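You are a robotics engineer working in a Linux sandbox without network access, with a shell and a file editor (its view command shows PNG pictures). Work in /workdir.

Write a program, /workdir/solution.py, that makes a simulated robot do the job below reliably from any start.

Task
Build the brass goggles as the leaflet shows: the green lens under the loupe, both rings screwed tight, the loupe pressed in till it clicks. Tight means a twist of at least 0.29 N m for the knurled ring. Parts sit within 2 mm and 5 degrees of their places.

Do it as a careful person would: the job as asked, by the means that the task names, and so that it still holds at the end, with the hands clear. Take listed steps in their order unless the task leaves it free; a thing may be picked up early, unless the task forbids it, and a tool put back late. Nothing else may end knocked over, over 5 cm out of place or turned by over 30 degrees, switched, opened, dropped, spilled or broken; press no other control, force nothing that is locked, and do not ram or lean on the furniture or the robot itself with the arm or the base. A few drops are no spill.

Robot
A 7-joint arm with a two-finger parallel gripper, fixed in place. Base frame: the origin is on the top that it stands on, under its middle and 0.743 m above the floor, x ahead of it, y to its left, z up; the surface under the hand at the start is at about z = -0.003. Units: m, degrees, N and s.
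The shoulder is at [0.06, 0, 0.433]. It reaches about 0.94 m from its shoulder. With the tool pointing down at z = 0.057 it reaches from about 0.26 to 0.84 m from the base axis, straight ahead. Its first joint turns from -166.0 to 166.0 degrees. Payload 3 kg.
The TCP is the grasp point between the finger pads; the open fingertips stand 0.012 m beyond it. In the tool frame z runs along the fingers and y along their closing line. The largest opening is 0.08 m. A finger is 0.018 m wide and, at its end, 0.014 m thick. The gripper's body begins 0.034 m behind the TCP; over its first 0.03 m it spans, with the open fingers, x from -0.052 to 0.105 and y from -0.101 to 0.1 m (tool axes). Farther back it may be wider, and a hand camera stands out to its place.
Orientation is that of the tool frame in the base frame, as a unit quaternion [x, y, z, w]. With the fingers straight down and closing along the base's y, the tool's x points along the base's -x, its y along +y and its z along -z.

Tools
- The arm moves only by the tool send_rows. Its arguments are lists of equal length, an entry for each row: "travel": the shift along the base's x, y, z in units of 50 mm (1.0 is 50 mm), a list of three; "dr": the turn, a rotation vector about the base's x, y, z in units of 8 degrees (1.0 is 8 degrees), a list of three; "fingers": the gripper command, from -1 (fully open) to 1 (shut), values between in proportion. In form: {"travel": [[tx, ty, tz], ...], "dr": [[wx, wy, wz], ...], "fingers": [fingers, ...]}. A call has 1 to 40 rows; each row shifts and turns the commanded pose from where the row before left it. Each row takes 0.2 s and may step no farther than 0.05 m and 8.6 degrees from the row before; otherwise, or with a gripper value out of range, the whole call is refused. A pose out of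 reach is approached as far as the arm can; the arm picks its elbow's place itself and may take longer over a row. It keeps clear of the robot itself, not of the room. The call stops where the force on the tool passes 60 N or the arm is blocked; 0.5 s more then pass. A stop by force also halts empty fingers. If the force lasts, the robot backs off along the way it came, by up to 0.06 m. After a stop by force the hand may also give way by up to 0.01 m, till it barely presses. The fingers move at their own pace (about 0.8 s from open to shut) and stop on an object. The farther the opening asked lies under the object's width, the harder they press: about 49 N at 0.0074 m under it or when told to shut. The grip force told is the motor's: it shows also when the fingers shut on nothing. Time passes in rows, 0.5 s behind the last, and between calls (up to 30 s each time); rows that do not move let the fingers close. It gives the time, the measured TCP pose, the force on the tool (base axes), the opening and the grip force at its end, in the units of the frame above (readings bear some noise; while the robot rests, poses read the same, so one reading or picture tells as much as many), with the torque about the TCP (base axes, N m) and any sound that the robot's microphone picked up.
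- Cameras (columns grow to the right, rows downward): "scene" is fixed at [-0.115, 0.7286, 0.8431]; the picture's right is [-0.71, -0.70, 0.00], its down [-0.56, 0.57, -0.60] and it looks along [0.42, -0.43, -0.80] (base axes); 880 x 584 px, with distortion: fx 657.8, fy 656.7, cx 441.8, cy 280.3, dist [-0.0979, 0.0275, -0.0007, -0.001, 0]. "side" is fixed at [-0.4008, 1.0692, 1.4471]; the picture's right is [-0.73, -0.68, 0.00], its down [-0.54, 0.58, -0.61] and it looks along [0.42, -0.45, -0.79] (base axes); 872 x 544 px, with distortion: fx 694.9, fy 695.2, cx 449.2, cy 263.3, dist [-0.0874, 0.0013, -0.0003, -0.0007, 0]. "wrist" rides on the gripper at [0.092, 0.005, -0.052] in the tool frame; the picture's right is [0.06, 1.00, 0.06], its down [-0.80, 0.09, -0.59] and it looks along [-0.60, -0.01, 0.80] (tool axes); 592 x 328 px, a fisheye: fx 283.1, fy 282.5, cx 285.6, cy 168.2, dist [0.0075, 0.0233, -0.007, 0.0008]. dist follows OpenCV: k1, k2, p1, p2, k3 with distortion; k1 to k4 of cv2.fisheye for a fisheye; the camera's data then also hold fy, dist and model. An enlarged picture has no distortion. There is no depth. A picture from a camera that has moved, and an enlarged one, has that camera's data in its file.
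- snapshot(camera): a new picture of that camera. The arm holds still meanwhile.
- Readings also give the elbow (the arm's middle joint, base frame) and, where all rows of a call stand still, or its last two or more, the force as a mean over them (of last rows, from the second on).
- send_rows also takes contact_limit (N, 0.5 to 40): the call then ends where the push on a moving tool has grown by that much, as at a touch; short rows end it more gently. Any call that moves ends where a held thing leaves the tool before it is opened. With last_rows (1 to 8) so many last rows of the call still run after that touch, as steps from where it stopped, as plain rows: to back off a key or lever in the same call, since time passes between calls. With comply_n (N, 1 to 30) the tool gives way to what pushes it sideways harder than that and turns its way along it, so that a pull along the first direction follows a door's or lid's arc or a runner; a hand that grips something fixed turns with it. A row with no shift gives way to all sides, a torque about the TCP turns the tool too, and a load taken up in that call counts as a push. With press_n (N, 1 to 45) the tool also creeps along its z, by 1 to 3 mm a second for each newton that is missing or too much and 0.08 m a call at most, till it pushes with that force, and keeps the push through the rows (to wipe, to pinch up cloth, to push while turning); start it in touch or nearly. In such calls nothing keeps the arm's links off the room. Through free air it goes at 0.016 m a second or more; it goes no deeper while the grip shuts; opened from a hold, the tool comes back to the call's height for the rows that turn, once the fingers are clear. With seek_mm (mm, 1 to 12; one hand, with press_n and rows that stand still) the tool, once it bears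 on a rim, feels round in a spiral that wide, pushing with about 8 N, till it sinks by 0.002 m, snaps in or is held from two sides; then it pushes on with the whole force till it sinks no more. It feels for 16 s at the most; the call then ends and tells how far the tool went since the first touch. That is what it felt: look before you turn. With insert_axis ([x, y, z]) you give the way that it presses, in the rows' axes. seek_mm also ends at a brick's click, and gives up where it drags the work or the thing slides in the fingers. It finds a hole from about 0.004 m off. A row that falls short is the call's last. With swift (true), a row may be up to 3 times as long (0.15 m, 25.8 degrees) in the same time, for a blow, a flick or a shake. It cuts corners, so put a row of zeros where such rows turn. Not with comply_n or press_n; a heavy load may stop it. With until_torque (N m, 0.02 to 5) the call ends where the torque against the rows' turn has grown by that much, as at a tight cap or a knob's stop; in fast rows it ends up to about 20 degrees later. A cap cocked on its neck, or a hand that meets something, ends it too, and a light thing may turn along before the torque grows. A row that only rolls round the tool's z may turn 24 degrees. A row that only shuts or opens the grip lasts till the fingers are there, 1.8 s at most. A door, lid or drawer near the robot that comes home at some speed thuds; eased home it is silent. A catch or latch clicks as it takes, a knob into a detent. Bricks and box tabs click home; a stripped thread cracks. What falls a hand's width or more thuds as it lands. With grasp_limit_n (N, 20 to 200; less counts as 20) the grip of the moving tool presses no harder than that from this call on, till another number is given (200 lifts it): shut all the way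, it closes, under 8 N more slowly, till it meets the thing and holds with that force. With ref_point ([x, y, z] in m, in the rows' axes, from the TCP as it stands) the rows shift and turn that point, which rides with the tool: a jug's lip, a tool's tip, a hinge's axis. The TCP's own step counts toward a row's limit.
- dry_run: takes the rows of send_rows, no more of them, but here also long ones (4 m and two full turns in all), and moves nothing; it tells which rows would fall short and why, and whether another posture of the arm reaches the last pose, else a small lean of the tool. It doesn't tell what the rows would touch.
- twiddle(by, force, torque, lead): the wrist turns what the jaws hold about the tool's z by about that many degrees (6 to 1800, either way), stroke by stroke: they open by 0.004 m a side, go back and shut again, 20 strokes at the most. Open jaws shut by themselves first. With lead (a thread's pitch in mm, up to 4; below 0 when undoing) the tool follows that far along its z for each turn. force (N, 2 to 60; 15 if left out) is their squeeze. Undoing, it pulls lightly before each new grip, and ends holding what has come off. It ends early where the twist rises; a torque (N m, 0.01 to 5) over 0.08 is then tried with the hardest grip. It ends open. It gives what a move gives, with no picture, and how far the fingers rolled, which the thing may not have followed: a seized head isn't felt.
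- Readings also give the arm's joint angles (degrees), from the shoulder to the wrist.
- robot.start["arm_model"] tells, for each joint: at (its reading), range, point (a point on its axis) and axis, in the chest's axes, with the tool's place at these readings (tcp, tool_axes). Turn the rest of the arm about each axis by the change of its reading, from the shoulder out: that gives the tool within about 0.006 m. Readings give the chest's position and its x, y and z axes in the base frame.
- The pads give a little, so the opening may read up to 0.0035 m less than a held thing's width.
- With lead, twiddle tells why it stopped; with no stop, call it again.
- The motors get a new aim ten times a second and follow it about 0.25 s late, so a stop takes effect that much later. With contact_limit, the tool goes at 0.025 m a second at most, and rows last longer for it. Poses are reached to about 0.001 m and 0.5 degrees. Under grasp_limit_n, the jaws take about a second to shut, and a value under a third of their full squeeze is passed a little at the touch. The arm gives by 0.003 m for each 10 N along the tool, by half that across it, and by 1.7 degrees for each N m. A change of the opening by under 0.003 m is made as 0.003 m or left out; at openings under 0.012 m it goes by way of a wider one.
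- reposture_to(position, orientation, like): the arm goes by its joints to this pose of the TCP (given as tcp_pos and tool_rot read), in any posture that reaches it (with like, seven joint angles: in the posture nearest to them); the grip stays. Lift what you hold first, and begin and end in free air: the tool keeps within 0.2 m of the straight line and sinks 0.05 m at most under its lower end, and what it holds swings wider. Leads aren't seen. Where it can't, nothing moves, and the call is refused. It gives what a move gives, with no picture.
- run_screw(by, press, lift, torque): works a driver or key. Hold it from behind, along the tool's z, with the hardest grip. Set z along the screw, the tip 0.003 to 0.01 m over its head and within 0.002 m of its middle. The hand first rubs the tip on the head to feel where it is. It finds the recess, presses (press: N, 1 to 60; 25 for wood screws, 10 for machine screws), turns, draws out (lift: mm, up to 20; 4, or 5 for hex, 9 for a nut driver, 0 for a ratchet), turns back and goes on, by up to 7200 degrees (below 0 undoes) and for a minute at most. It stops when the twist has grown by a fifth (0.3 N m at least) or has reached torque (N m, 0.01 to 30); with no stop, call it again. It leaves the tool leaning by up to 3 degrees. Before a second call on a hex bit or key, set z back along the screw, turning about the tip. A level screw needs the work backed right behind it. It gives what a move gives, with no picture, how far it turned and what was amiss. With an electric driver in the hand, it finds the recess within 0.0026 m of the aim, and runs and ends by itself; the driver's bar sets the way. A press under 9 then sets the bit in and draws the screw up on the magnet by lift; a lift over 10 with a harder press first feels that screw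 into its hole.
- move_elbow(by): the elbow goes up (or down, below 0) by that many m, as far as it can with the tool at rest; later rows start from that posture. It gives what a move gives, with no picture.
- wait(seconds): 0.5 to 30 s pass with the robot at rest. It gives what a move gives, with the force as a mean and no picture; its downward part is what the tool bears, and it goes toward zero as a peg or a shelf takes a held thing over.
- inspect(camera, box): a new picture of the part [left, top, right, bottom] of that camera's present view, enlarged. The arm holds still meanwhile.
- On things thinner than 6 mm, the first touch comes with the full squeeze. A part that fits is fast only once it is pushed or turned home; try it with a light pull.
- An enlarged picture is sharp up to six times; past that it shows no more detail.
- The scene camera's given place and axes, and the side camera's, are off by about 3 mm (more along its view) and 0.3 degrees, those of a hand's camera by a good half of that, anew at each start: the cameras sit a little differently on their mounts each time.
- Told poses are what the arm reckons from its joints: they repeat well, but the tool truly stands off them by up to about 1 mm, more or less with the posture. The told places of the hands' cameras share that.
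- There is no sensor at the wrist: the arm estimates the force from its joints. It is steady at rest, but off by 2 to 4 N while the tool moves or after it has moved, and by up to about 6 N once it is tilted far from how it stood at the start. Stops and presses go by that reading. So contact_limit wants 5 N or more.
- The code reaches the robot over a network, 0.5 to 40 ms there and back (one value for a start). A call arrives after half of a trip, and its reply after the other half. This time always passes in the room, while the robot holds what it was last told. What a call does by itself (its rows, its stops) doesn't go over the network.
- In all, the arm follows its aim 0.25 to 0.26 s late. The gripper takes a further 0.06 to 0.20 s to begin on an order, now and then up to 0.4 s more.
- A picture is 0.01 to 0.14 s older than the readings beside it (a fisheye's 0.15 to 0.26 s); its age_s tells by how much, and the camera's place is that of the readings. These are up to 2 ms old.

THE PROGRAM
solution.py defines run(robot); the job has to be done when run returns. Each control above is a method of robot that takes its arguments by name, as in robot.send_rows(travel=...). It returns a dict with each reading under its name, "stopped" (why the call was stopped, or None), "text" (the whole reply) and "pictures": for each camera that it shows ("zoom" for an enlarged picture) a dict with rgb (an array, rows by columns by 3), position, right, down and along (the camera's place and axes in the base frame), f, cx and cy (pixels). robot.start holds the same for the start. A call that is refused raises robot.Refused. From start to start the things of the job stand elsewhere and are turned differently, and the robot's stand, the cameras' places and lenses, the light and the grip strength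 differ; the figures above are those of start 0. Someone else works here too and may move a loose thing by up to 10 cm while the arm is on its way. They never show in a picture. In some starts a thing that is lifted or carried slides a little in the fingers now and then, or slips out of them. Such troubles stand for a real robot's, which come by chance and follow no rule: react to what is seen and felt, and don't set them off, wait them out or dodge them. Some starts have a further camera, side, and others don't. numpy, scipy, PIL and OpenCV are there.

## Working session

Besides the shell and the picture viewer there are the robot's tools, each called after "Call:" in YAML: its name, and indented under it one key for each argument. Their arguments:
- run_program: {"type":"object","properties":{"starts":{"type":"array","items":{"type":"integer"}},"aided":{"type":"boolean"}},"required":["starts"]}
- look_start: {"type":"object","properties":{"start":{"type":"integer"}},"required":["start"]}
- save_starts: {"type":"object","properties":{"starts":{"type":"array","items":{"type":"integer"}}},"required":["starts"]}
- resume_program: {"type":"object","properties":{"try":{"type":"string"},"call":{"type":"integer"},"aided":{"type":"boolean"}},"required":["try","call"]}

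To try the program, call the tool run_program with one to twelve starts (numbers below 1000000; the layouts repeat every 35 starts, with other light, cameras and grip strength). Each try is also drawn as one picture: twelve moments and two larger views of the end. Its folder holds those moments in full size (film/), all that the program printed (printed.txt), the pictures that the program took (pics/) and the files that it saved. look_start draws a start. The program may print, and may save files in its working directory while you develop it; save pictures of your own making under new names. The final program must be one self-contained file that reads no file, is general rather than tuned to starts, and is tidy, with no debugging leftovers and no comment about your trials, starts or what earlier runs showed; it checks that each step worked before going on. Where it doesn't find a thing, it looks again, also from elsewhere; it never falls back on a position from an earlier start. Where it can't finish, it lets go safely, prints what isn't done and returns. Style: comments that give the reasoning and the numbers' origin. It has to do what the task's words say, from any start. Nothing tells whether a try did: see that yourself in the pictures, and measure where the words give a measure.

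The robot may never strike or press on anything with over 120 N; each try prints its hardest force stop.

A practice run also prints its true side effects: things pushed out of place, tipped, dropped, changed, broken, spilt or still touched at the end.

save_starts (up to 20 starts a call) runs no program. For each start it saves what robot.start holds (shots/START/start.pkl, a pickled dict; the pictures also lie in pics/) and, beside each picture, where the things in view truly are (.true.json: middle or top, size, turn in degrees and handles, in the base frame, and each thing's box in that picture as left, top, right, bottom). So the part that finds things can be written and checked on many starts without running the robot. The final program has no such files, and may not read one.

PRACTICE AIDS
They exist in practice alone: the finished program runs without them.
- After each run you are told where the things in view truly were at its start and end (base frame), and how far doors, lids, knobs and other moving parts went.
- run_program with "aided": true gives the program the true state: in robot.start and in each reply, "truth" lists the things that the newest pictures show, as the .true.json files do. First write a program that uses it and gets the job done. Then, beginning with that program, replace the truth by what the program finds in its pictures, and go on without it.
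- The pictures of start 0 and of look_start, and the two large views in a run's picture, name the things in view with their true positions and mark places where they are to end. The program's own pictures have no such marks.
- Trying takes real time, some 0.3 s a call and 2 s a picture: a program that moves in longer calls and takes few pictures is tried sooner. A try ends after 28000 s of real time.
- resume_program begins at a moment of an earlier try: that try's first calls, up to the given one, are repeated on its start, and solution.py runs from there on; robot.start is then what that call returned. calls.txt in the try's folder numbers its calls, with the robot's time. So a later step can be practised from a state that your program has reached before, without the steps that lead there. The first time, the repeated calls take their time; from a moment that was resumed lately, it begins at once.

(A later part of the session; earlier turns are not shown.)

View /workdir/my/room.png

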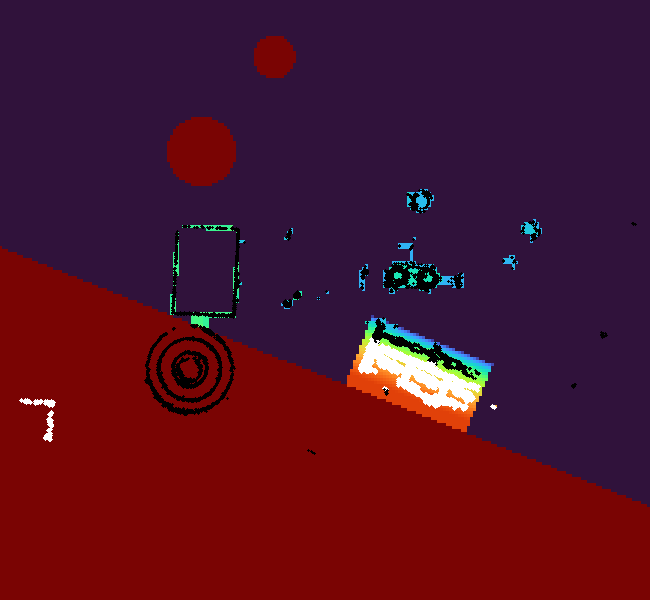

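```bash
cd /workdir && wc -l src/*.py && cat src/p5_pilot.py
```

```text
    95 src/p1_head.py
   221 src/p2_shapes.py
   530 src/p3_vision.py
   167 src/p4_arm.py
   177 src/p5_pilot.py
   223 src/p6_scout.py
   565 src/p7_job.py
  1978 total


class Room:
    """The furniture as a map of heights, and the distance from it throughout the arm's reach."""
    CELL, RADIUS, CEILING = 7 * MM, 1.05, 0.62

    def __init__(self, hub, level, cloud):
        self.level, self.marks = level, cKDTree(cloud[:, :2])
        steps = np.arange(-self.RADIUS, self.RADIUS, self.CELL)
        self.corner = hub + (steps[0], steps[0], level)
        cells = hub[:2] + np.column_stack(grid(steps, steps)).reshape(len(steps), -1, 2)
        heights = np.full(cells.shape[:2], -1.0)
        cloud = cloud[(cloud[:, 2] > level + 0.022) & (length((cloud - hub)[:, :2]) < 1)]
        indices = np.round((cloud - self.corner)[:, :2] / self.CELL).astype(int)
        np.maximum.at(heights, tuple(indices.T), cloud[:, 2])
        heights = np.maximum(ndimage.grey_closing(heights, 4), self.leaflet_and_wall(cells, cloud))
        # On the robot's own plate stand the arm's column and, behind it, a pole.
        heights[length(cells - hub[:2]) < 0.08] = 0.45
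        heights[length(cells - (-0.16, 0.17)) < 0.05] = self.CEILING
        self.heights = heights
        # Layer by layer; a byte holds whole mm up to 140, which is as far as anything looks.
        self.field = np.full((int(self.CEILING / self.CELL) + 1, *heights.shape), 140, np.uint8)
        for layer in range(len(self.field)):
            across = cells_from(heights >= level + (layer - 0.5) * self.CELL).clip(0, 20)
            for up, above in enumerate(self.field[layer:layer + 20]):
                above[:] = np.minimum(above, np.sqrt(across ** 2 + up ** 2) * self.CELL / MM + 0.5)

    def leaflet_and_wall(self, cells, cloud):
        """Blank paper and plaster have no edges, so the leaflet's slope is drawn through its
        print, and the wall that it stands against is put up behind its ridge."""
        tall, sheet = cloud[cloud[:, 2] > self.level + 0.09], []
        for trio in RANDOM.choice(tall, (300, 3)) if len(tall) else ():
            normal = unit(np.cross(*(trio[1:] - trio[0])))
            near = tall[np.abs((tall - trio[0]) @ normal) < 4 * MM]
            if 0.25 < abs(normal[2]) < 0.75 and len(near) > len(sheet):
                sheet = near
        if len(sheet) < 100:
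            return -1
        centre = sheet.mean(0)
        normal = np.linalg.eigh(np.cov(sheet.T))[1][:, 0]
        slope = -normal[:2] / normal[2]
        sideways = unit(slope[::-1] * (1, -1))
        first, last = np.percentile(sheet[:, :2] @ sideways, (0.5, 99.5)) + (-0.02, 0.02)
        ridge = np.percentile(sheet[:, 2], 99.5) + 0.015
        plane = centre[2] + (cells - centre[:2]) @ slope
        paper = np.where((cells @ sideways > first) & (cells @ sideways < last), plane, -1)
        return np.where(plane > ridge + 0.05, self.CEILING, np.minimum(paper, ridge))

    def distance(self, points):
        x, y, z = np.moveaxis((points - self.corner) / self.CELL, -1, 0)
        return ndimage.map_coordinates(self.field, (z, x, y), float, order=1, mode="nearest") * MM


def unease(gap, comfort):
    """A cost that grows from 0 at a comfortable gap to 1 at none."""
    return (1 - gap / comfort).clip(0) ** 2


class Pilot:
    """Chooses among poses of the tool and brings the arm there without touching anything."""

    def __init__(self, arm, camera, things):
        self.arm, self.chain, self.hand, self.things = arm, arm.chain, camera.hand, things
        self.hub = self.chain.points[0] * (1, 1, 0)
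        self.room = Room(self.hub, 0, np.zeros((0, 3)))
        self.held = None        # the thing in the fingers, with its pose in the tool frame
        self.whim = 0           # chance's share in a choice, lest one that failed be made again

    def gap(self, centres, radii, floor=0.0):
        """For each set of balls, its least distance from the room and the known things."""
        # The map is good to about 4 mm.
        gaps = np.minimum(self.room.distance(centres) - 4 * MM,
                          centres[..., 2] - self.room.level - floor)
        for thing in (PLATE, *self.things.values()):
            near = length(centres - thing.middle) < thing.extent + radii + 0.03
            gaps[near] = np.minimum(gaps[near], thing.distance(centres[near]))
        return (gaps - radii).min(-1)

    def tool_gap(self, tools, parts, floor=0.0):
        return np.concatenate([self.gap(carried(batch, parts[:, :3]), parts[:, 3], floor)
                               for batch in np.array_split(tools, len(tools) // 200 + 1)])

    def arm_gap(self, postures):
        parts = self.chain.arm_balls(postures)
        return self.gap(parts[..., :3], parts[..., 3])

    def weigh(self, goals, costs, backs, openings):
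        """Adds to each goal's cost for crowding and for awkward joints, on a straight way in
        from `backs` behind it. Gives the costs, infinite where the hand or the arm doesn't
        fit, and the postures from which to go in. A cost of 1 is a mild dislike."""
        costs = np.array(np.broadcast_to(costs, len(goals)), float)
        ways = [pose(share * backs) @ goals for share in (0, 0.15, 0.4, 0.7, 1)]
        fingers = np.vstack([finger_balls(opening) for opening in openings])
        for parts, floor, least, comfort in ((self.hand, 0, 2, 30), (fingers, -1, 0.3, 6)):
            gaps = np.where(np.isfinite(costs), comfort, 0.0)
            for tools in ways:
                live = gaps > least
                gaps[live] = np.minimum(gaps[live], self.tool_gap(tools[live], parts, floor) / MM)
            costs += np.where(gaps > least, 4 * unease(gaps, comfort), np.inf)
        live = np.argsort(costs)[:min(np.isfinite(costs).sum(), 160)]
        best, postures = np.full(len(goals), np.inf), np.zeros((len(goals), 7))
        outward = bearing(goals[live, :3, 3] - self.hub)
        seeds = [np.outer(outward, np.eye(7)[0]) + (0, 20, 0, 130, twist, 40, roll)
                 for twist, roll in itertools.product((-80, 0, 80), (-135, 45))]
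        for seed in [self.arm.posture, *seeds] if len(live) else ():
            outer, reached = self.chain.solve(seed, ways[-1][live], 35, spare=True)
            inner, inside = self.chain.solve(outer, goals[live], 6)
            margin = np.minimum(self.chain.margin(outer), self.chain.margin(inner))
            gaps = np.minimum(self.arm_gap(outer), self.arm_gap(inner))
            trip = np.abs(outer - self.arm.posture) @ (1, 1, 1, 1, 1, 1, 0.5) / 150
            total = costs[live] + 3 * unease(margin, 20) + 3 * unease(gaps, 0.04) + trip
            better = reached & inside & (margin > 2) & (gaps > 5 * MM) & (total < best[live])
            best[live[better]], postures[live[better]] = total[better], outer[better]
        return best, postures

    def roll_room(self, goals, postures):
        """How far the tool can roll either way from each goal, up to 85 degrees."""
        room = np.full(len(goals), 85)
        for way in (-1, 1):
            rolled = postures
            for roll in range(5, 90, 10):
                tools = goals @ turn(way * roll * Z)
                rolled, reached = self.chain.solve(rolled, tools, 6)
                gaps = np.minimum(self.tool_gap(tools, self.hand), self.arm_gap(rolled))
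                free = reached & (self.chain.margin(rolled) > 3) & (gaps > 5 * MM)
                room = np.where(free, room, room.clip(0, max(roll - 10, 0)))
        return room

    def travel_gap(self, postures):
        """The least gap round the arm, the hand and its load in each posture. They also stay
        as high as a loose part stands, in case one has been moved into the way."""
        parts = [self.hand, finger_balls(self.arm.opening)]
        if self.held:
            points = self.held.points()[::5]
            parts.append(np.c_[points, np.zeros(len(points))])
        tools = self.chain.forward(postures)[0]
        return np.minimum(self.tool_gap(tools, np.vstack(parts), 0.02), self.arm_gap(postures))

    def route(self, posture):
        """A clear chain of postures to this one, or None. Low ways are tried first, so that what
        slips out doesn't fall far; then ever wilder ones: higher, nearer the hub, with more
        stops and with the elbow anyhow."""
        ends = np.array([self.arm.posture, posture])
        end_gaps, best_gain, best = self.travel_gap(ends), 0.15 * MM, None
        ways = [(2, 0, 0), (2, 0.11, 0), (4, 0.11, 0), (2, 0.16, 0), (4, 0.16, 0), (2, 0.24, 0)]
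        for count, height, wild in ways + [(4, 0.11, wild) for wild in np.linspace(0.3, 1, 30)]:
            seeds = np.linspace(*ends, count)
            tools = self.chain.forward(seeds)[0]
            spokes = (tools[:, :3, 3] - self.hub) * (1, 1, 0)
            higher, inward = wild * RANDOM.random((2, count, 1))
            shifts = ((height + 0.3 * higher - tools[:, 2, 3:]).clip(0) * Z
                      + inward * (0.38 * unit(spokes) - spokes))
            vias, reached = self.chain.solve(RANDOM.normal(seeds, 15 * wild), pose(shifts) @ tools,
                                             25, spare=wild > 0.6)
            stops = [ends[0], *vias[reached & (length(shifts) > 5 * MM)], ends[1]]
            path = np.vstack([np.linspace(first, last, int(np.abs(last - first).max() / 1.5) + 5)
                              for first, last in zip(stops, stops[1:])])
            # 12 mm are wanted. From an end that has less, the gap has to grow with each degree
            # of the way; half a mm is ample.
            gaps = self.travel_gap(path)
            gains = (gaps[:, None] - end_gaps + MM) / (length(path[:, None] - ends) + 0.1)
            gain = gains[gaps < 12 * MM].max(1).min(initial=MM)
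            if gain > best_gain:
                best_gain, best = gain, stops[1:]
            if gain > MM / 2:
                break
        return best

    def reach(self, goals, costs, backs=np.zeros(3), openings=None):
        """Goes to `backs` behind the best of the goals, and tells which one that is."""
        costs = costs + self.whim * RANDOM.random(len(goals))
        costs, postures = self.weigh(goals, costs, backs, openings or [self.arm.opening])
        for index in np.argsort(costs)[:min(np.isfinite(costs).sum(), 8)]:
            stops = self.route(postures[index])
            if stops and all(self.arm.swing(stop) for stop in stops):
                return index
        raise NoRoom("the hand finds no room there")
```

```bash
cd /workdir && cat src/p1_head.py src/p6_scout.py
```

```text
"""Builds the brass goggles: lenses, guards, knurled rings, then the loupe.

The hand camera does the seeing. A sweep from above gives a map of what stands on the
bench and a rough place for each part; enlarged close views, to which a model's edges are
fitted, give places to a few tenths of a millimetre. Every part is looked at just before
it is gripped, again in the fingers over its seat, and once more when it has been let go.

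Lengths are in metres and angles in degrees; a pose is a 4 x 4 matrix in the base frame.
"""
import contextlib
import copy
import itertools

import cv2
import numpy as np
from scipy import ndimage
from scipy.spatial import Delaunay, cKDTree
from scipy.spatial.transform import Rotation

MM = 0.001
X, Y, Z = np.eye(3)


class Setback(Exception):
    """A step did not work out; it may be begun afresh."""


class NoRoom(Setback):
    """The arm can get to none of the poses offered."""


# ---------------------------------------------------------------------------------------
# Poses
# ---------------------------------------------------------------------------------------

def pose(position=(0, 0, 0), rotation=np.eye(3)):
    """The pose, or the stack of poses, with these positions and rotation matrices."""
    position, rotation = np.asarray(position, float), np.asarray(rotation, float)
    result = np.zeros(np.broadcast_shapes(position.shape[:-1], rotation.shape[:-2]) + (4, 4))
    result[..., :3, :3], result[..., :3, 3], result[..., 3, 3] = rotation, position, 1
    return result


def turn(vector):
    """The pose that only turns, by a rotation vector (or by each of a list of them)."""
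    return pose(rotation=Rotation.from_rotvec(vector, degrees=True).as_matrix())


def turn_between(first, second):
    """The rotation vector, in base axes, that turns the first pose like the second."""
    change = second[..., :3, :3] @ np.swapaxes(first[..., :3, :3], -1, -2)
    return Rotation.from_matrix(change).as_rotvec(degrees=True)


def inverse(place):
    return np.linalg.inv(place)


def carried(place, points):
    """Points given in a pose's own frame, in the outer frame."""
    turned = points @ np.swapaxes(place[..., :3, :3], -1, -2).copy()
    return turned + (place[:3, 3] if place.ndim == 2 else place[..., None, :3, 3])


def length(vectors):
    return np.sqrt(np.einsum("...i,...i", vectors, vectors))


def unit(vectors):
    return vectors / np.maximum(length(vectors), 1e-12)[..., None]


def bearing(vector):
    return np.degrees(np.arctan2(vector[..., 1], vector[..., 0]))


def angle_between(first, second):
    return np.degrees(np.arccos(np.clip((unit(first) * unit(second)).sum(-1), -1, 1)))


def wrapped(angle, period=360):
    return (angle + period / 2) % period - period / 2


def grid(*ranges):
    """Every combination of the given values, as one flat array for each range."""
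    return [values.ravel() for values in np.meshgrid(*ranges, indexing="ij")]


def pointing_down(heading, lean):
    """Tool orientations: fingers down, the camera's side toward `heading`, then leant about
    the closing line. A lean above 0 lifts the camera and lowers the back of the hand."""
    return (turn(np.multiply.outer(heading, Z)) @ turn(180 * X)
            @ turn(np.multiply.outer(lean, Y)))



# ---------------------------------------------------------------------------------------
# Finding things
# ---------------------------------------------------------------------------------------

SHAPES = {"frame": FRAME, "stand": STAND, "green lens": GREEN_LENS, "red lens": RED_LENS,
          "first ring": RING, "second ring": RING, "first guard": GUARD, "second guard": GUARD,
          "loupe": LOUPE}
REACH = 0.92    # no part farther from the first axis could be taken
FOUND = 0.55    # a right fit finds some 0.8 of a thing's edges, a wrong one under 0.45


class Scout:
    """Looks for things with the hand camera and keeps their poses up to date."""

    def __init__(self, arm, camera, pilot):
        self.arm, self.camera, self.pilot, self.things = arm, camera, pilot, pilot.things
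        self.last_seen = {}
        self.cloud = None       # points on the edges of the furniture
        self.cast = None        # the tint that grey has in the pictures
        self.bench = None       # the part of the bench that is known to bear things

    def photo(self):
        self.arm.rest()
        picture = self.arm.robot.snapshot(camera="wrist")["pictures"]["wrist"]
        return View(self.camera, self.camera.straightened(picture), self.arm.opening)

    def zoom(self, point, radius):
        self.arm.rest()
        box = self.camera.box(self.arm.tool, point, radius)
        picture = self.arm.robot.inspect(camera="wrist", box=box)["pictures"]["zoom"]
        return View(self.camera, picture, self.arm.opening)

    def viewpoints(self, point, distance, count):
        """Stops at so many places, well apart, from which the camera has a point in sight. The
        line of sight is 30 degrees off the fingers' direction, where they hide nothing."""
        heading, lean, farther = grid(np.arange(0, 360, 15), (-20, -5, 10, 25), (1, 1.25, 1.6))
        focus = self.camera.mount[:3, 3] + np.outer(distance * farther, carried(turn(-30 * Y), Z))
        goals = pose(point) @ pointing_down(heading, lean) @ pose(-focus)
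        sights = (goals @ self.camera.mount)[:, :3, 3] - point
        costs = (lean / 20) ** 2 + 6 * (farther - 1)
        for _ in range(count):
            index = self.pilot.reach(goals, costs)
            yield
            costs = costs + 10 * unease(angle_between(sights, sights[index]), 70)

    def close_views(self, point, radius, count):
        return [self.zoom(point, radius)
                for _ in self.viewpoints(point, max(0.145, 2.5 * radius), count)]

    def sweep(self):
        """Plain pictures of the whole bench from two arcs round the arm's first axis. The arcs
        lie above the leaflet (0.3 high) and short of the wall; the fixed camera, which is
        aimed at the work, tells on which side of the robot the bench is."""
        scene, hub = self.arm.robot.start["pictures"]["scene"], self.pilot.hub
        sight = np.divide(scene["along"], -scene["along"][2])
        middle = bearing(scene["position"] + scene["position"][2] * sight - hub)
        bearings = middle + np.linspace(-65, 80, 9)
        here = bearing(self.arm.tool[:3, 3] - hub)
        if wrapped(here - bearings.mean()) > 0:
            bearings = bearings[::-1]
        views = []
        for azimuth, (radius, height, lean) in itertools.product(bearings, ((0.3, 0.37, 25),
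                                                                           (0.42, 0.45, 10))):
            goal = (pose(hub) @ turn(azimuth * Z) @ pose((radius, 0, height))
                    @ pointing_down(180, lean))
            with contextlib.suppress(Setback):          # the robot's pole may be in the way
                self.pilot.reach(goal[None], 0)
                views.append(self.photo())
        return views

    def others(self, *names):
        return [thing for key, thing in self.things.items() if key not in names]

    def measure(self, name, views, guess, spread, tries=12):
        """Notes a thing's exact pose if the views show it near the guess; tells if they do."""
        others = self.others(name, "jig")       # the jig's model is too coarse to hide anything
        if self.pilot.held:
            others.append(self.pilot.held.at(self.arm.tool @ self.pilot.held.pose))
        share, thing = fit(views, guess, spread, others, tries)
        if thing.shape in (GUARD, RING):        # upside down they look much the same
            share, thing = max((share, thing), fit(views, thing.flipped(), spread, others, 3),
                               key=lambda result: result[0])
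        elif thing.shape in ROUND and thing.tilt > 90:     # a lens has two equal faces
            thing = thing.flipped()
        if share < FOUND or not plausible(views, thing, others):
            return False
        if thing.shape is GUARD:
            places = thing.pose @ turn(np.outer(np.arange(-30, 30), Z))
            thing = thing.at(places[outline_scores(views, SPOKES, places, thing.size, MM).argmax()])
        self.things[name] = thing
        return True

    def guesses(self, name, views, plan, thorough=False, among=False):
        """The likeliest places of a thing. The edges of known things would mislead the search,
        so they are left out; right `among` them, the thing is told apart by its colour."""
        shape, known = SHAPES[name], self.others(name)
        views = [view.only(shape, self.cast) if among else view.without(known) for view in views]
        spread = freedom(2, 3, 10, 8) if thorough or shape is LOUPE else freedom(2, 1, 0, 3)
        guesses = search(views, plan, shape, self.things["frame"].size, spread, known,
                         12 if thorough or shape is LOUPE else 4, thorough)
        return [guess for guess in guesses if length(guess[1].middle - self.pilot.hub) < REACH][:5]

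    def confirm(self, name, guess):
        """Looks closely at a guess, and notes the thing if it is there or lies anyhow near by."""
        try:
            views = self.close_views(guess.middle, 0.06, 3)
        except Setback:
            return False
        spread = freedom(3, 3, 8, 6)
        if self.measure(name, views, guess, spread, 4):
            return True
        plan = Plan(self.on_bench(guess.middle), 0.055)
        return any(self.measure(name, views, other, spread, 3) for among in (False, True)
                   for score, other in self.guesses(name, views, plan, True, among) if score > 0.3)

    def on_bench(self, point):
        return np.r_[point[:2], self.pilot.room.level]

    def lose(self, name, thing):
        self.things.pop(name, None)
        self.last_seen[name] = thing

    def where(self, name):
        """A thing as last seen. One that is missing is sought round where it last was, and
        then all over the bench."""
        if name not in self.things:
            if not any(self.confirm(name, guess) for guess in self.seek(name)):
                raise Setback(f"the {name} is nowhere to be seen")
            self.map_room(self.cloud, self.pilot.room.level)
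        return self.things[name]

    def look_again(self, name):
        """Where a thing that was just let go has come to lie."""
        if not self.confirm(name, self.things[name]):
            self.lose(name, self.things[name])
        return self.where(name)

    def seek(self, name):
        """Yields places at which a missing thing is worth a close look, the likeliest first."""
        if name in self.last_seen:
            last = self.last_seen[name]
            centre = self.on_bench(last.middle)
            views = [self.photo() for _ in self.viewpoints(centre, 0.3, 3)]
            guesses = self.guesses(name, views, ColourPlan(centre, 0.25, views))
            # The jig and the stand have the parts' own colours, so they are searched regardless.
            hideouts = [last.middle]
            hideouts += [self.things["jig"].point(x, 0, 35) for x in (-95, -35, 35, 95)]
            hideouts += [thing.point(0, 0, 30) for thing in self.others() if thing.shape is STAND]
            guesses += [(0.52 - 1.5 * length((point - centre)[:2]),
                         last.at(pose(point - last.middle) @ last.pose)) for point in hideouts]
            guesses.sort(key=lambda guess: -guess[0])
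            yield from (guess for score, guess in guesses if score > 0.3)
        views = self.sweep()
        guesses = self.guesses(name, views, ColourPlan(self.on_bench(self.pilot.hub), REACH, views))
        yield from (guess for score, guess in guesses if score > 0.3)

    def map_room(self, cloud, level):
        """Maps the furniture. Points over the known things are left out, and so are the thinly
        strewn false points that gather round them."""
        known = np.vstack([self.pilot.hub] + [np.vstack([thing.middle, thing.points()])
                                              for thing in self.others()])
        away = cKDTree(known[:, :2]).query(cloud[:, :2])[0]
        company = cKDTree(cloud).query_ball_point(cloud, 0.02, return_length=True)
        self.cloud = cloud[(away > np.where(company < 12, 0.06, 0.012))
                           & (PLATE.distance(cloud) > 0.02)]
        self.pilot.room = Room(self.pilot.hub, level, self.cloud)

    def gauge_frame(self, guess):
        """Measures the frame, and with it the kit's size, the bench's level and the camera's
        error; tells whether the guess was the frame."""
        pads, views = [], []
        # Only views from different distances tell the frame's size from the camera's tilt.
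        for _ in itertools.chain(*(self.viewpoints(guess.middle, far, 3) for far in (0.34, 0.17))):
            views.append(self.zoom(guess.middle, 0.08))
            pads = pads or [self.zoom(carried(self.arm.tool, side * 0.045 * Y), 0.02)
                            for side in (-1, 1)]
        calibrate(self.camera, pads, [], guess)
        # Only the socket tells the frame's two ends apart.
        fits = [fit(views, guess.at(guess.pose @ turn(half * Z)), freedom(3, 4, 0, 1.5, 0.015))
                for half in (0, 180)]
        share, frame = calibrate(self.camera, pads, views, max(fits, key=lambda one: one[0])[1])
        self.things.update(frame=frame, jig=Thing(JIG, frame.pose, frame.size))
        return share > 0.45

    def take_stock(self):
        """Maps the bench and finds the frame, the loupe's stand and the parts."""
        views = self.sweep()
        plan = ColourPlan(self.pilot.hub - 3 * MM * Z, REACH, views)
        guesses = search(views, plan, FRAME, 1, freedom(3, 4, 0, 3, 0.04))
        if not guesses:
            raise Setback("the goggle frame is nowhere to be seen")
        self.map_room(edge_cloud(views), guesses[0][1].pose[2, 3])
        if not any(self.gauge_frame(guess) for _, guess in guesses):
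            raise Setback("the goggle frame is nowhere to be seen")
        # With the camera's error known, the same pictures give a truer map.
        level = self.things["frame"].pose[2, 3]
        plan = ColourPlan(self.pilot.hub + level * Z, REACH, views)
        self.cast = plan.cast
        for name in list(SHAPES)[1:]:
            for score, guess in self.guesses(name, views, plan):
                if guess.shape in ROUND and guess.tilt < 5 and score > 0.7:
                    self.things[name] = guess
                if name in self.things or self.confirm(name, guess):
                    break
        self.map_room(edge_cloud(views), level)
        self.bench = Delaunay(np.vstack([self.pilot.hub, *map(Thing.points, self.others())])[:, :2])

    def crowding(self, spots):
        """A cost for a part to lie at each spot: for things near it, and for an awkward reach."""
        gaps = np.min([self.pilot.room.marks.query(spots[:, :2])[0]]
                      + [thing.distance(spots) for thing in (PLATE, *self.others())], 0)
        return 15 * unease(gaps, 0.12) + ((length(spots - self.pilot.hub) - 0.48) / 0.15) ** 2

    def clear_spots(self):
        """The least crowded spots on the bench, and their costs."""
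        steps = np.arange(-REACH, REACH, 0.03)
        spots = self.on_bench(self.pilot.hub) + np.column_stack(grid(steps, steps, 0))
        spots = spots[self.bench.find_simplex(spots[:, :2]) >= 0]
        costs = self.crowding(spots)
        best = costs.argsort()[:20]
        return spots[best], costs[best]
```

```bash
cd /workdir && sed -n 1,300p src/p7_job.py
```

```text
# ---------------------------------------------------------------------------------------
# Grips
# ---------------------------------------------------------------------------------------

# How far over a round part's foot the fingertips take it; half of a lens sinks into its cup.
TIP_HEIGHT = {RED_LENS: 8.9, GREEN_LENS: 8.9, GUARD: 2, RING: 4}


class Pinch:
    """Two opposite sides of a part for the pads to close on, in the part's own frame and mm:
    their distance, the point midway, the possible closing lines, and points of each side."""

    def __init__(self, across, centre, lines, sides):
        self.across, self.centre, self.lines = across, centre, lines
        self.sides = np.array(sides)[..., :3]

    def width(self, thing):
        return self.across * thing.scale


def wall(shape):
    """The pinch across a round part, or across the loupe's knob."""
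    low, high, radius = shape.solids[0].figures[:3]
    return Pinch(2 * radius, (low + high) / 2 * Z, circle(1, 0, 24)[:, :3],
                 [segment(low * Z, high * Z, 12)])


# The loupe's lens is in the way of a finger that leans over its knob. From the knob's back to
# the far rim of the lens, though, it can be taken at any lean; and its lens, which stands on
# edge when it lies, can nearly always be reached by its two faces. On its head it offers its peg.
SPAN = Pinch(49.6, (18.9, 0, 42), turn(np.outer(np.add.outer((0, 180), (-12, 0, 12)), Z))[:, :3, 0],
             [segment((0, 0, 39.2), (0, 0, 48), 8), segment((31.1, 0, 39.6), (31.1, 0, 44.6), 8)])
FACES = Pinch(5, (31.1, 0, 42.1), np.array([Z, -Z]), [circle(11.9, 42.1, 24, (31.1, 0))])
PEG = Pinch(5.9, (0, 0, 5), unit(corners(1, 0)), [segment(Z, PEG_LENGTH * Z, 8)])


def lowest_tips(lean):
    """How near the bench the fingertips' middle may come, in mm: a leaning tip's corner dips."""
    return 1.5 + 9 * np.abs(np.sin(np.radians(lean)))


def round_grips(thing):
    """Tool poses that take an upright round part by its wall, and their costs. In a tight
    place the pads' very edges will do."""
    heading, lean, higher, aside = grid(np.arange(0, 360, 7.5), np.arange(-32, 33, 8), (0, 2.5),
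                                        (0, -10, 10))
    height = np.maximum(TIP_HEIGHT[thing.shape] * thing.size, lowest_tips(lean)) + higher
    tips = np.outer(height, Z) + aside[:, None] * turn(np.outer(heading, Z))[:, :3, 0]
    goals = thing.pose @ pose(tips * MM) @ pointing_down(heading, lean) @ pose(-TIP * Z)
    return goals, np.abs(lean) / 6 + higher + np.abs(aside) / 2


def way_in(grips, width):
    """From where the hand goes in to each grip, and the openings that its fingers pass."""
    return -0.065 * grips[:, :3, 2], (width + 3.5 * MM, width + 9 * MM)


def lowest(tools, parts):
    """How low some balls on the tool come at each of its poses."""
    return (tools[..., 2, :3] @ parts[:, :3].T + tools[..., 2, 3:] - parts[:, 3]).min(-1)


def rests(held, tilt):
    """The two poses over the origin in which the hand can lay a part down at some tilt."""
    if held.shape is LOUPE:
        spins = (-LOUPE_ROLL, LOUPE_ROLL)
    else:
        spins = (-90, 90) - bearing(held.pose[1, :3])       # the closing line lies level
    places = turn(-tilt * Y) @ turn(np.outer(spins, Z)) @ pose(-held.shape.middle * held.scale * Z)
    return np.array([pose(-held.at(place).points()[:, 2].min() * Z) @ place for place in places])


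def turning_grips(pilot, thing, pinch, tilt, height=0.0):
    """Grips by which a part, however it lies, can be set down with its axis at some tilt,
    `height` over the bench. For each direction of the fingers the grip with room that has the
    part deepest between the pads is kept; the shallower that is, the more it costs."""
    fingers = np.vstack([finger_balls(pinch.width(thing) + more * MM) for more in (3.5, 9)])
    fingers = fingers[fingers[:, 2] > -15 * MM] + (0, 0, 0, 1.2 * MM)
    parts = np.vstack([fingers, pilot.hand + (0, 0, 0, 6 * MM)])
    lines = pinch.lines @ thing.pose[:3, :3].T
    offsets = np.column_stack(grid(np.arange(-12, 13), 0, np.arange(-3, 18, 0.6))) * MM
    grips, costs = [thing.pose], [np.inf]
    for line, lean in itertools.product(lines[np.abs(lines[:, 2]) < 0.45], range(-64, 65, 4)):
        level = unit(np.cross(Z, line))
        centred = (pose(thing.point(*pinch.centre), np.c_[level, line, np.cross(level, line)])
                   @ turn(lean * Y))
        held = thing.at(inverse(centred) @ thing.pose)
        x, _, z = np.moveaxis(carried(held.pose, pinch.sides * held.scale)
                              + offsets[:, None, None], -1, 0) / MM
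        hold = (np.minimum(9 - np.abs(x), 9 - np.abs(z - 3)) / 5).clip(0, 1).mean(2).min(1)
        tools = centred @ pose(-offsets)
        laid = (rests(held, tilt) @ inverse(held.pose))[:, None] @ pose(-offsets)
        fits = ((hold > 0.1) & (lowest(laid, parts).max(0) > -height)
                & (lowest(tools, parts) > pilot.room.level))
        fits[fits] = pilot.tool_gap(tools[fits], fingers) > 0
        if fits.any():
            grips.append(tools[(fits * hold).argmax()])
            costs.append(1.5 / (fits * hold).max())
    return np.array(grips), np.array(costs)


# ---------------------------------------------------------------------------------------
# The job
# ---------------------------------------------------------------------------------------

HOVER = 0.022   # how far over the first touch a part is checked, with its seat still in sight

# What goes on each cup, from the bottom up.
STACKS = [("frame", "green lens", "first guard", "first ring"),
          ("frame", "red lens", "second guard", "second ring")]

# Where a round part's foot comes to lie in the frame, how far over that it may first touch, and
# how near it must be before it is let go (mm). A ring comes to lie on the start of its thread,
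# near which it is never lifted again, for it would take the frame along. Three turns of 1.5 mm
# pitch then draw it down.
SEAT = {RED_LENS: (LEDGE, 8, 3), GREEN_LENS: (LEDGE, 8, 3), GUARD: (CUP_TOP, 8, 3),
        RING: (37.2, 12, 6)}
TIGHT_FOOT = 32.5
STAND_SEAT = STAND_SOCKET_TOP - PEG_LENGTH

# In N m. Tight is 0.29; a reading scatters by 0.1, and the wrist's friction adds up to 0.25.
SNUG_TWIST, TIGHT_TWIST, AMPLE_TWIST = 0.22, 0.36, 0.55


class Builder:
    """The steps of the job. Each begins from where things are, so it can be tried again."""

    def __init__(self, robot):
        self.arm, self.things = Arm(robot), {}
        camera = Camera(robot.snapshot(camera="wrist")["pictures"]["wrist"], self.arm.tool)
        self.pilot = Pilot(self.arm, camera, self.things)
        self.scout = Scout(self.arm, camera, self.pilot)
        self.taken = None       # the held part's name, its width, and where the tool took it
        self.twists = {stack[-1]: 0 for stack in STACKS}    # what each ring last stood up to

    def pick(self, name, pinch, goals, costs):
        """Takes a part by the best of the grips, after a last look that it is still there."""
        arm, thing = self.arm, self.things[name]
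        width = pinch.width(thing)
        backs, openings = way_in(goals, width)
        index = self.pilot.reach(goals, costs, backs, openings)
        view = self.scout.zoom(thing.middle, 0.045)
        if not self.scout.measure(name, [view], thing, freedom(3, 1, 1, thing.shape is LOUPE)):
            self.scout.lose(name, thing)
            raise Setback(f"the {name} is no longer where it was")
        seen = self.things[name]
        if length(seen.middle - thing.middle) > 6 * MM or abs(seen.tilt - thing.tilt) > 5:
            raise Setback(f"the {name} has shifted")
        goal = pose(seen.middle - thing.middle) @ goals[index]
        arm.jaws(max(openings))
        if (not arm.line(pose(backs[index] / 8) @ goal, contact_limit=TOUCH)
                or arm.feel(goal) > 2.5 * MM):
            self.scout.lose(name, seen)
            raise Setback(f"the fingers met something on their way to the {name}")
        arm.jaws(0, grasp_limit_n=200 if thing.shape is LOUPE else 35)
        if abs(arm.opening - width) > 2.5 * MM:
            self.scout.lose(name, seen)
            raise Setback(f"the fingers missed the {name}")
        self.taken = name, width, goal
        self.pilot.held = seen.at(inverse(goal) @ self.things.pop(name).pose)
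        # An upright part may sit in something, so it is drawn out along its axis.
        arm.shift(0.04 * (seen.pose[:3, 2] if seen.tilt < 20 else Z), speed=0.04)
        self.measure_held()

    def take(self, name, pinch, grips_for):
        """Picks a part; one that lies so that no grip has room is first laid out better."""
        for _ in range(4):
            with contextlib.suppress(NoRoom):
                return self.pick(name, pinch, *grips_for(self.scout.where(name)))
            self.lay_out(name)
        raise Setback(f"the {name} does not come to lie right")

    def lay_out(self, name):
        """Moves a part to a clear spot, and turns it as near upright as the hand can. That is
        by a quarter turn at most, so one that is upside down goes by way of its edge."""
        thing = self.scout.where(name)
        if thing.shape is LOUPE:
            # From its head it only has to be leant well over, and then settles on its side.
            ways = [(pinch, 90) for pinch in (FACES, SPAN, wall(LOUPE))]
            ways += [(PEG, tilt) for tilt in (120, 135, HEADSTAND_TILT)]
        else:
            ways = [(wall(thing.shape), tilt) for tilt in (0, 90, 97, 180)]
        for pinch, tilt in ways:
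            with contextlib.suppress(NoRoom):
                self.pick(name, pinch, *turning_grips(self.pilot, thing, pinch, tilt))
            if self.pilot.held:
                return self.put_down(tilt)
        return self.drag(name)

    def drag(self, name):
        """Slides a part that is too hemmed in for a proper grip toward the open bench. Any bit
        of it between the fingertips will do for that, so the hand may stand as it fits."""
        arm, pilot, thing, opening = self.arm, self.pilot, self.things[name], 0.025
        bits = carried(thing.pose, thing.shape.core * thing.scale)
        spots = np.unique((bits * (1, 1, 0) / 0.007).round(), axis=0) * 0.007
        spot, heading, lean = grid(range(len(spots)), np.arange(0, 360, 15), (-30, -15, 0, 15, 30))
        tips = spots[spot] + np.outer(thing.points()[:, 2].min() + lowest_tips(lean) * MM, Z)
        goals = pose(tips) @ pointing_down(heading, lean) @ pose(-TIP * Z)
        costs = np.abs(lean) / 10 + (length(tips - thing.middle) / 0.015) ** 2
        goal = goals[pilot.reach(goals, costs, 0.065 * Z, [opening])]
        arm.jaws(opening)
        if arm.feel(goal) < 4 * MM:
            arm.jaws(0, grasp_limit_n=20)
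            self.scout.lose(name, thing)        # it is no obstacle to itself
            load = np.c_[carried(inverse(goal), bits), np.zeros(len(bits))]
            parts = np.vstack([pilot.hand, finger_balls(opening), load])
            # Straight ways in 24 directions, each as far as it stays free.
            ways = np.multiply.outer(np.arange(0.02, 0.16, 0.01), circle(1, 0, 24)[:, :3])
            blocked = np.cumsum([pilot.tool_gap(pose(shifts) @ goal, parts, -1) < 0
                                 for shifts in ways], 0).ravel()
            ways = ways.reshape(-1, 3)
            arm.shift(ways[np.argmin(self.scout.crowding(thing.middle + ways) + 100 * blocked)],
                      contact_limit=TOUCH)
            self.things[name] = thing.at(arm.tool @ inverse(goal) @ thing.pose)
            arm.jaws(opening)
        self.let_go()
        self.scout.look_again(name)

    def put_down(self, tilt):
        """Lays the held part on a clear spot; on its side, so that its next grip has room."""
        pilot, held = self.pilot, self.pilot.held
        spots, costs = self.scout.clear_spots()
        way, spot, heading = grid((0, 1), range(len(spots)), np.arange(0, 360, 20))
        places = pose(spots[spot]) @ turn(np.outer(heading, Z))
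        # A little chance keeps a part from being laid down in the same awkward way twice.
        costs = costs[spot] + 2 * RANDOM.random(len(spot))
        pinch, height = (SPAN, STAND_SEAT) if held.shape is LOUPE else (wall(held.shape), 0)
        for side, rest in enumerate(rests(held, 90)) if tilt else ():
            grips, holds = turning_grips(pilot, held.at(places[0] @ rest), pinch, 0,
                                         height * held.scale)
            grips = places[way == side] @ inverse(places[0]) @ grips[holds.argmin()]
            later = pilot.weigh(grips, holds.min(), *way_in(grips, pinch.width(held)))[0]
            costs[way == side] += later.clip(0, 40)
        self.lower(None, places @ rests(held, tilt)[way], costs, 2 * MM, 5 * MM)
        self.let_go()
        self.scout.look_again(self.taken[0])

    def measure_held(self):
        """Sees how the part lies in the fingers now; it may have slid."""
        held = self.pilot.held
        guess, loupe = held.at(self.arm.tool @ held.pose), held.shape is LOUPE
        view = self.scout.zoom(guess.middle, 0.055 if loupe else 0.04)
        if visible_edges(view, guess, ())[0].sum() < 70:
            return      # the fingers hide it, so that a fit would be worse than none
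        for spread in (freedom(2, 2, 4, 4 * loupe), freedom(4, 4, 10, 10 * loupe)):
            share, seen = fit([view], guess, spread, tries=16)
            if share > FOUND:
                self.pilot.held = seen.at(inverse(view.tool) @ seen.pose)
                return
        raise Setback(f"the {self.taken[0]} is not in the fingers as it was taken")

    def lower(self, base, seats, costs, depth, allowance):
        """Lowers the held part into the best of the seats. It may touch `depth` above the seat
        and must get within `allowance` of it. The part and the thing that it goes onto, its
        base, are measured from one pose of the arm, so that the arm's own errors cancel."""
        arm, pilot, scout = self.arm, self.pilot, self.scout
        sure = base == "frame"      # the rings may hide the frame, but its jig keeps it in place
        for _ in range(6):
            planned = seats @ inverse(pilot.held.pose)
            index = pilot.reach(planned, costs, (depth + HOVER) * Z)
            if base:
                before, point = self.things[base], seats[index, :3, 3]
                view = scout.zoom(point, 0.05)
                doubt = not (scout.measure(base, [view], before, freedom(1.5, 0.5, 0, 0.5)) or sure)
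                if doubt and length(scout.look_again(base).middle - before.middle) > 5 * MM:
                    raise Setback(f"the {base} has shifted")
                seats = pose(self.things[base].point(*before.local(point)) - point) @ seats
                if doubt:
                    sure = True
                    continue
            self.measure_held()
            goal = seats[index] @ inverse(pilot.held.pose)
            if (length((goal - planned[index])[:3, 3]) > 4 * MM
                    or length(turn_between(goal, planned[index])) > 4):
                continue
            if arm.line(pose((depth + 3 * MM) * Z) @ goal, contact_limit=TOUCH):
                if arm.feel(pose(-MM * Z) @ goal) > allowance + MM and base:
                    arm.wiggle()
                if (arm.tool - goal)[2, 3] < allowance:
                    return
            arm.line(pose((depth + HOVER) * Z) @ goal, 0.03)
        raise Setback(f"the {self.taken[0]} does not go into its seat")

    def let_go(self):
        """Opens a little, rises clear, and only then opens wide."""
        arm, held = self.arm, self.pilot.held
        if held:
            self.things[self.taken[0]], self.pilot.held = held.at(arm.tool @ held.pose), None
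        arm.jaws(max(arm.asked, arm.opening + 10 * MM * (arm.asked == 0)))
        if arm.tool[2, 3] < 0.1:
            arm.shift(0.05 * Z)
        arm.jaws(FULL_OPENING)

    def lies_at(self, name, seat, within):
        """Whether a part, as last seen, stands upright at a point of the frame (in its mm)."""
        thing = self.scout.where(name)
        off = self.things["frame"].local(thing.pose[:3, 3]) - seat
        return max(length(off[:2]), abs(off[2])) < within and thing.tilt < 3.5
```

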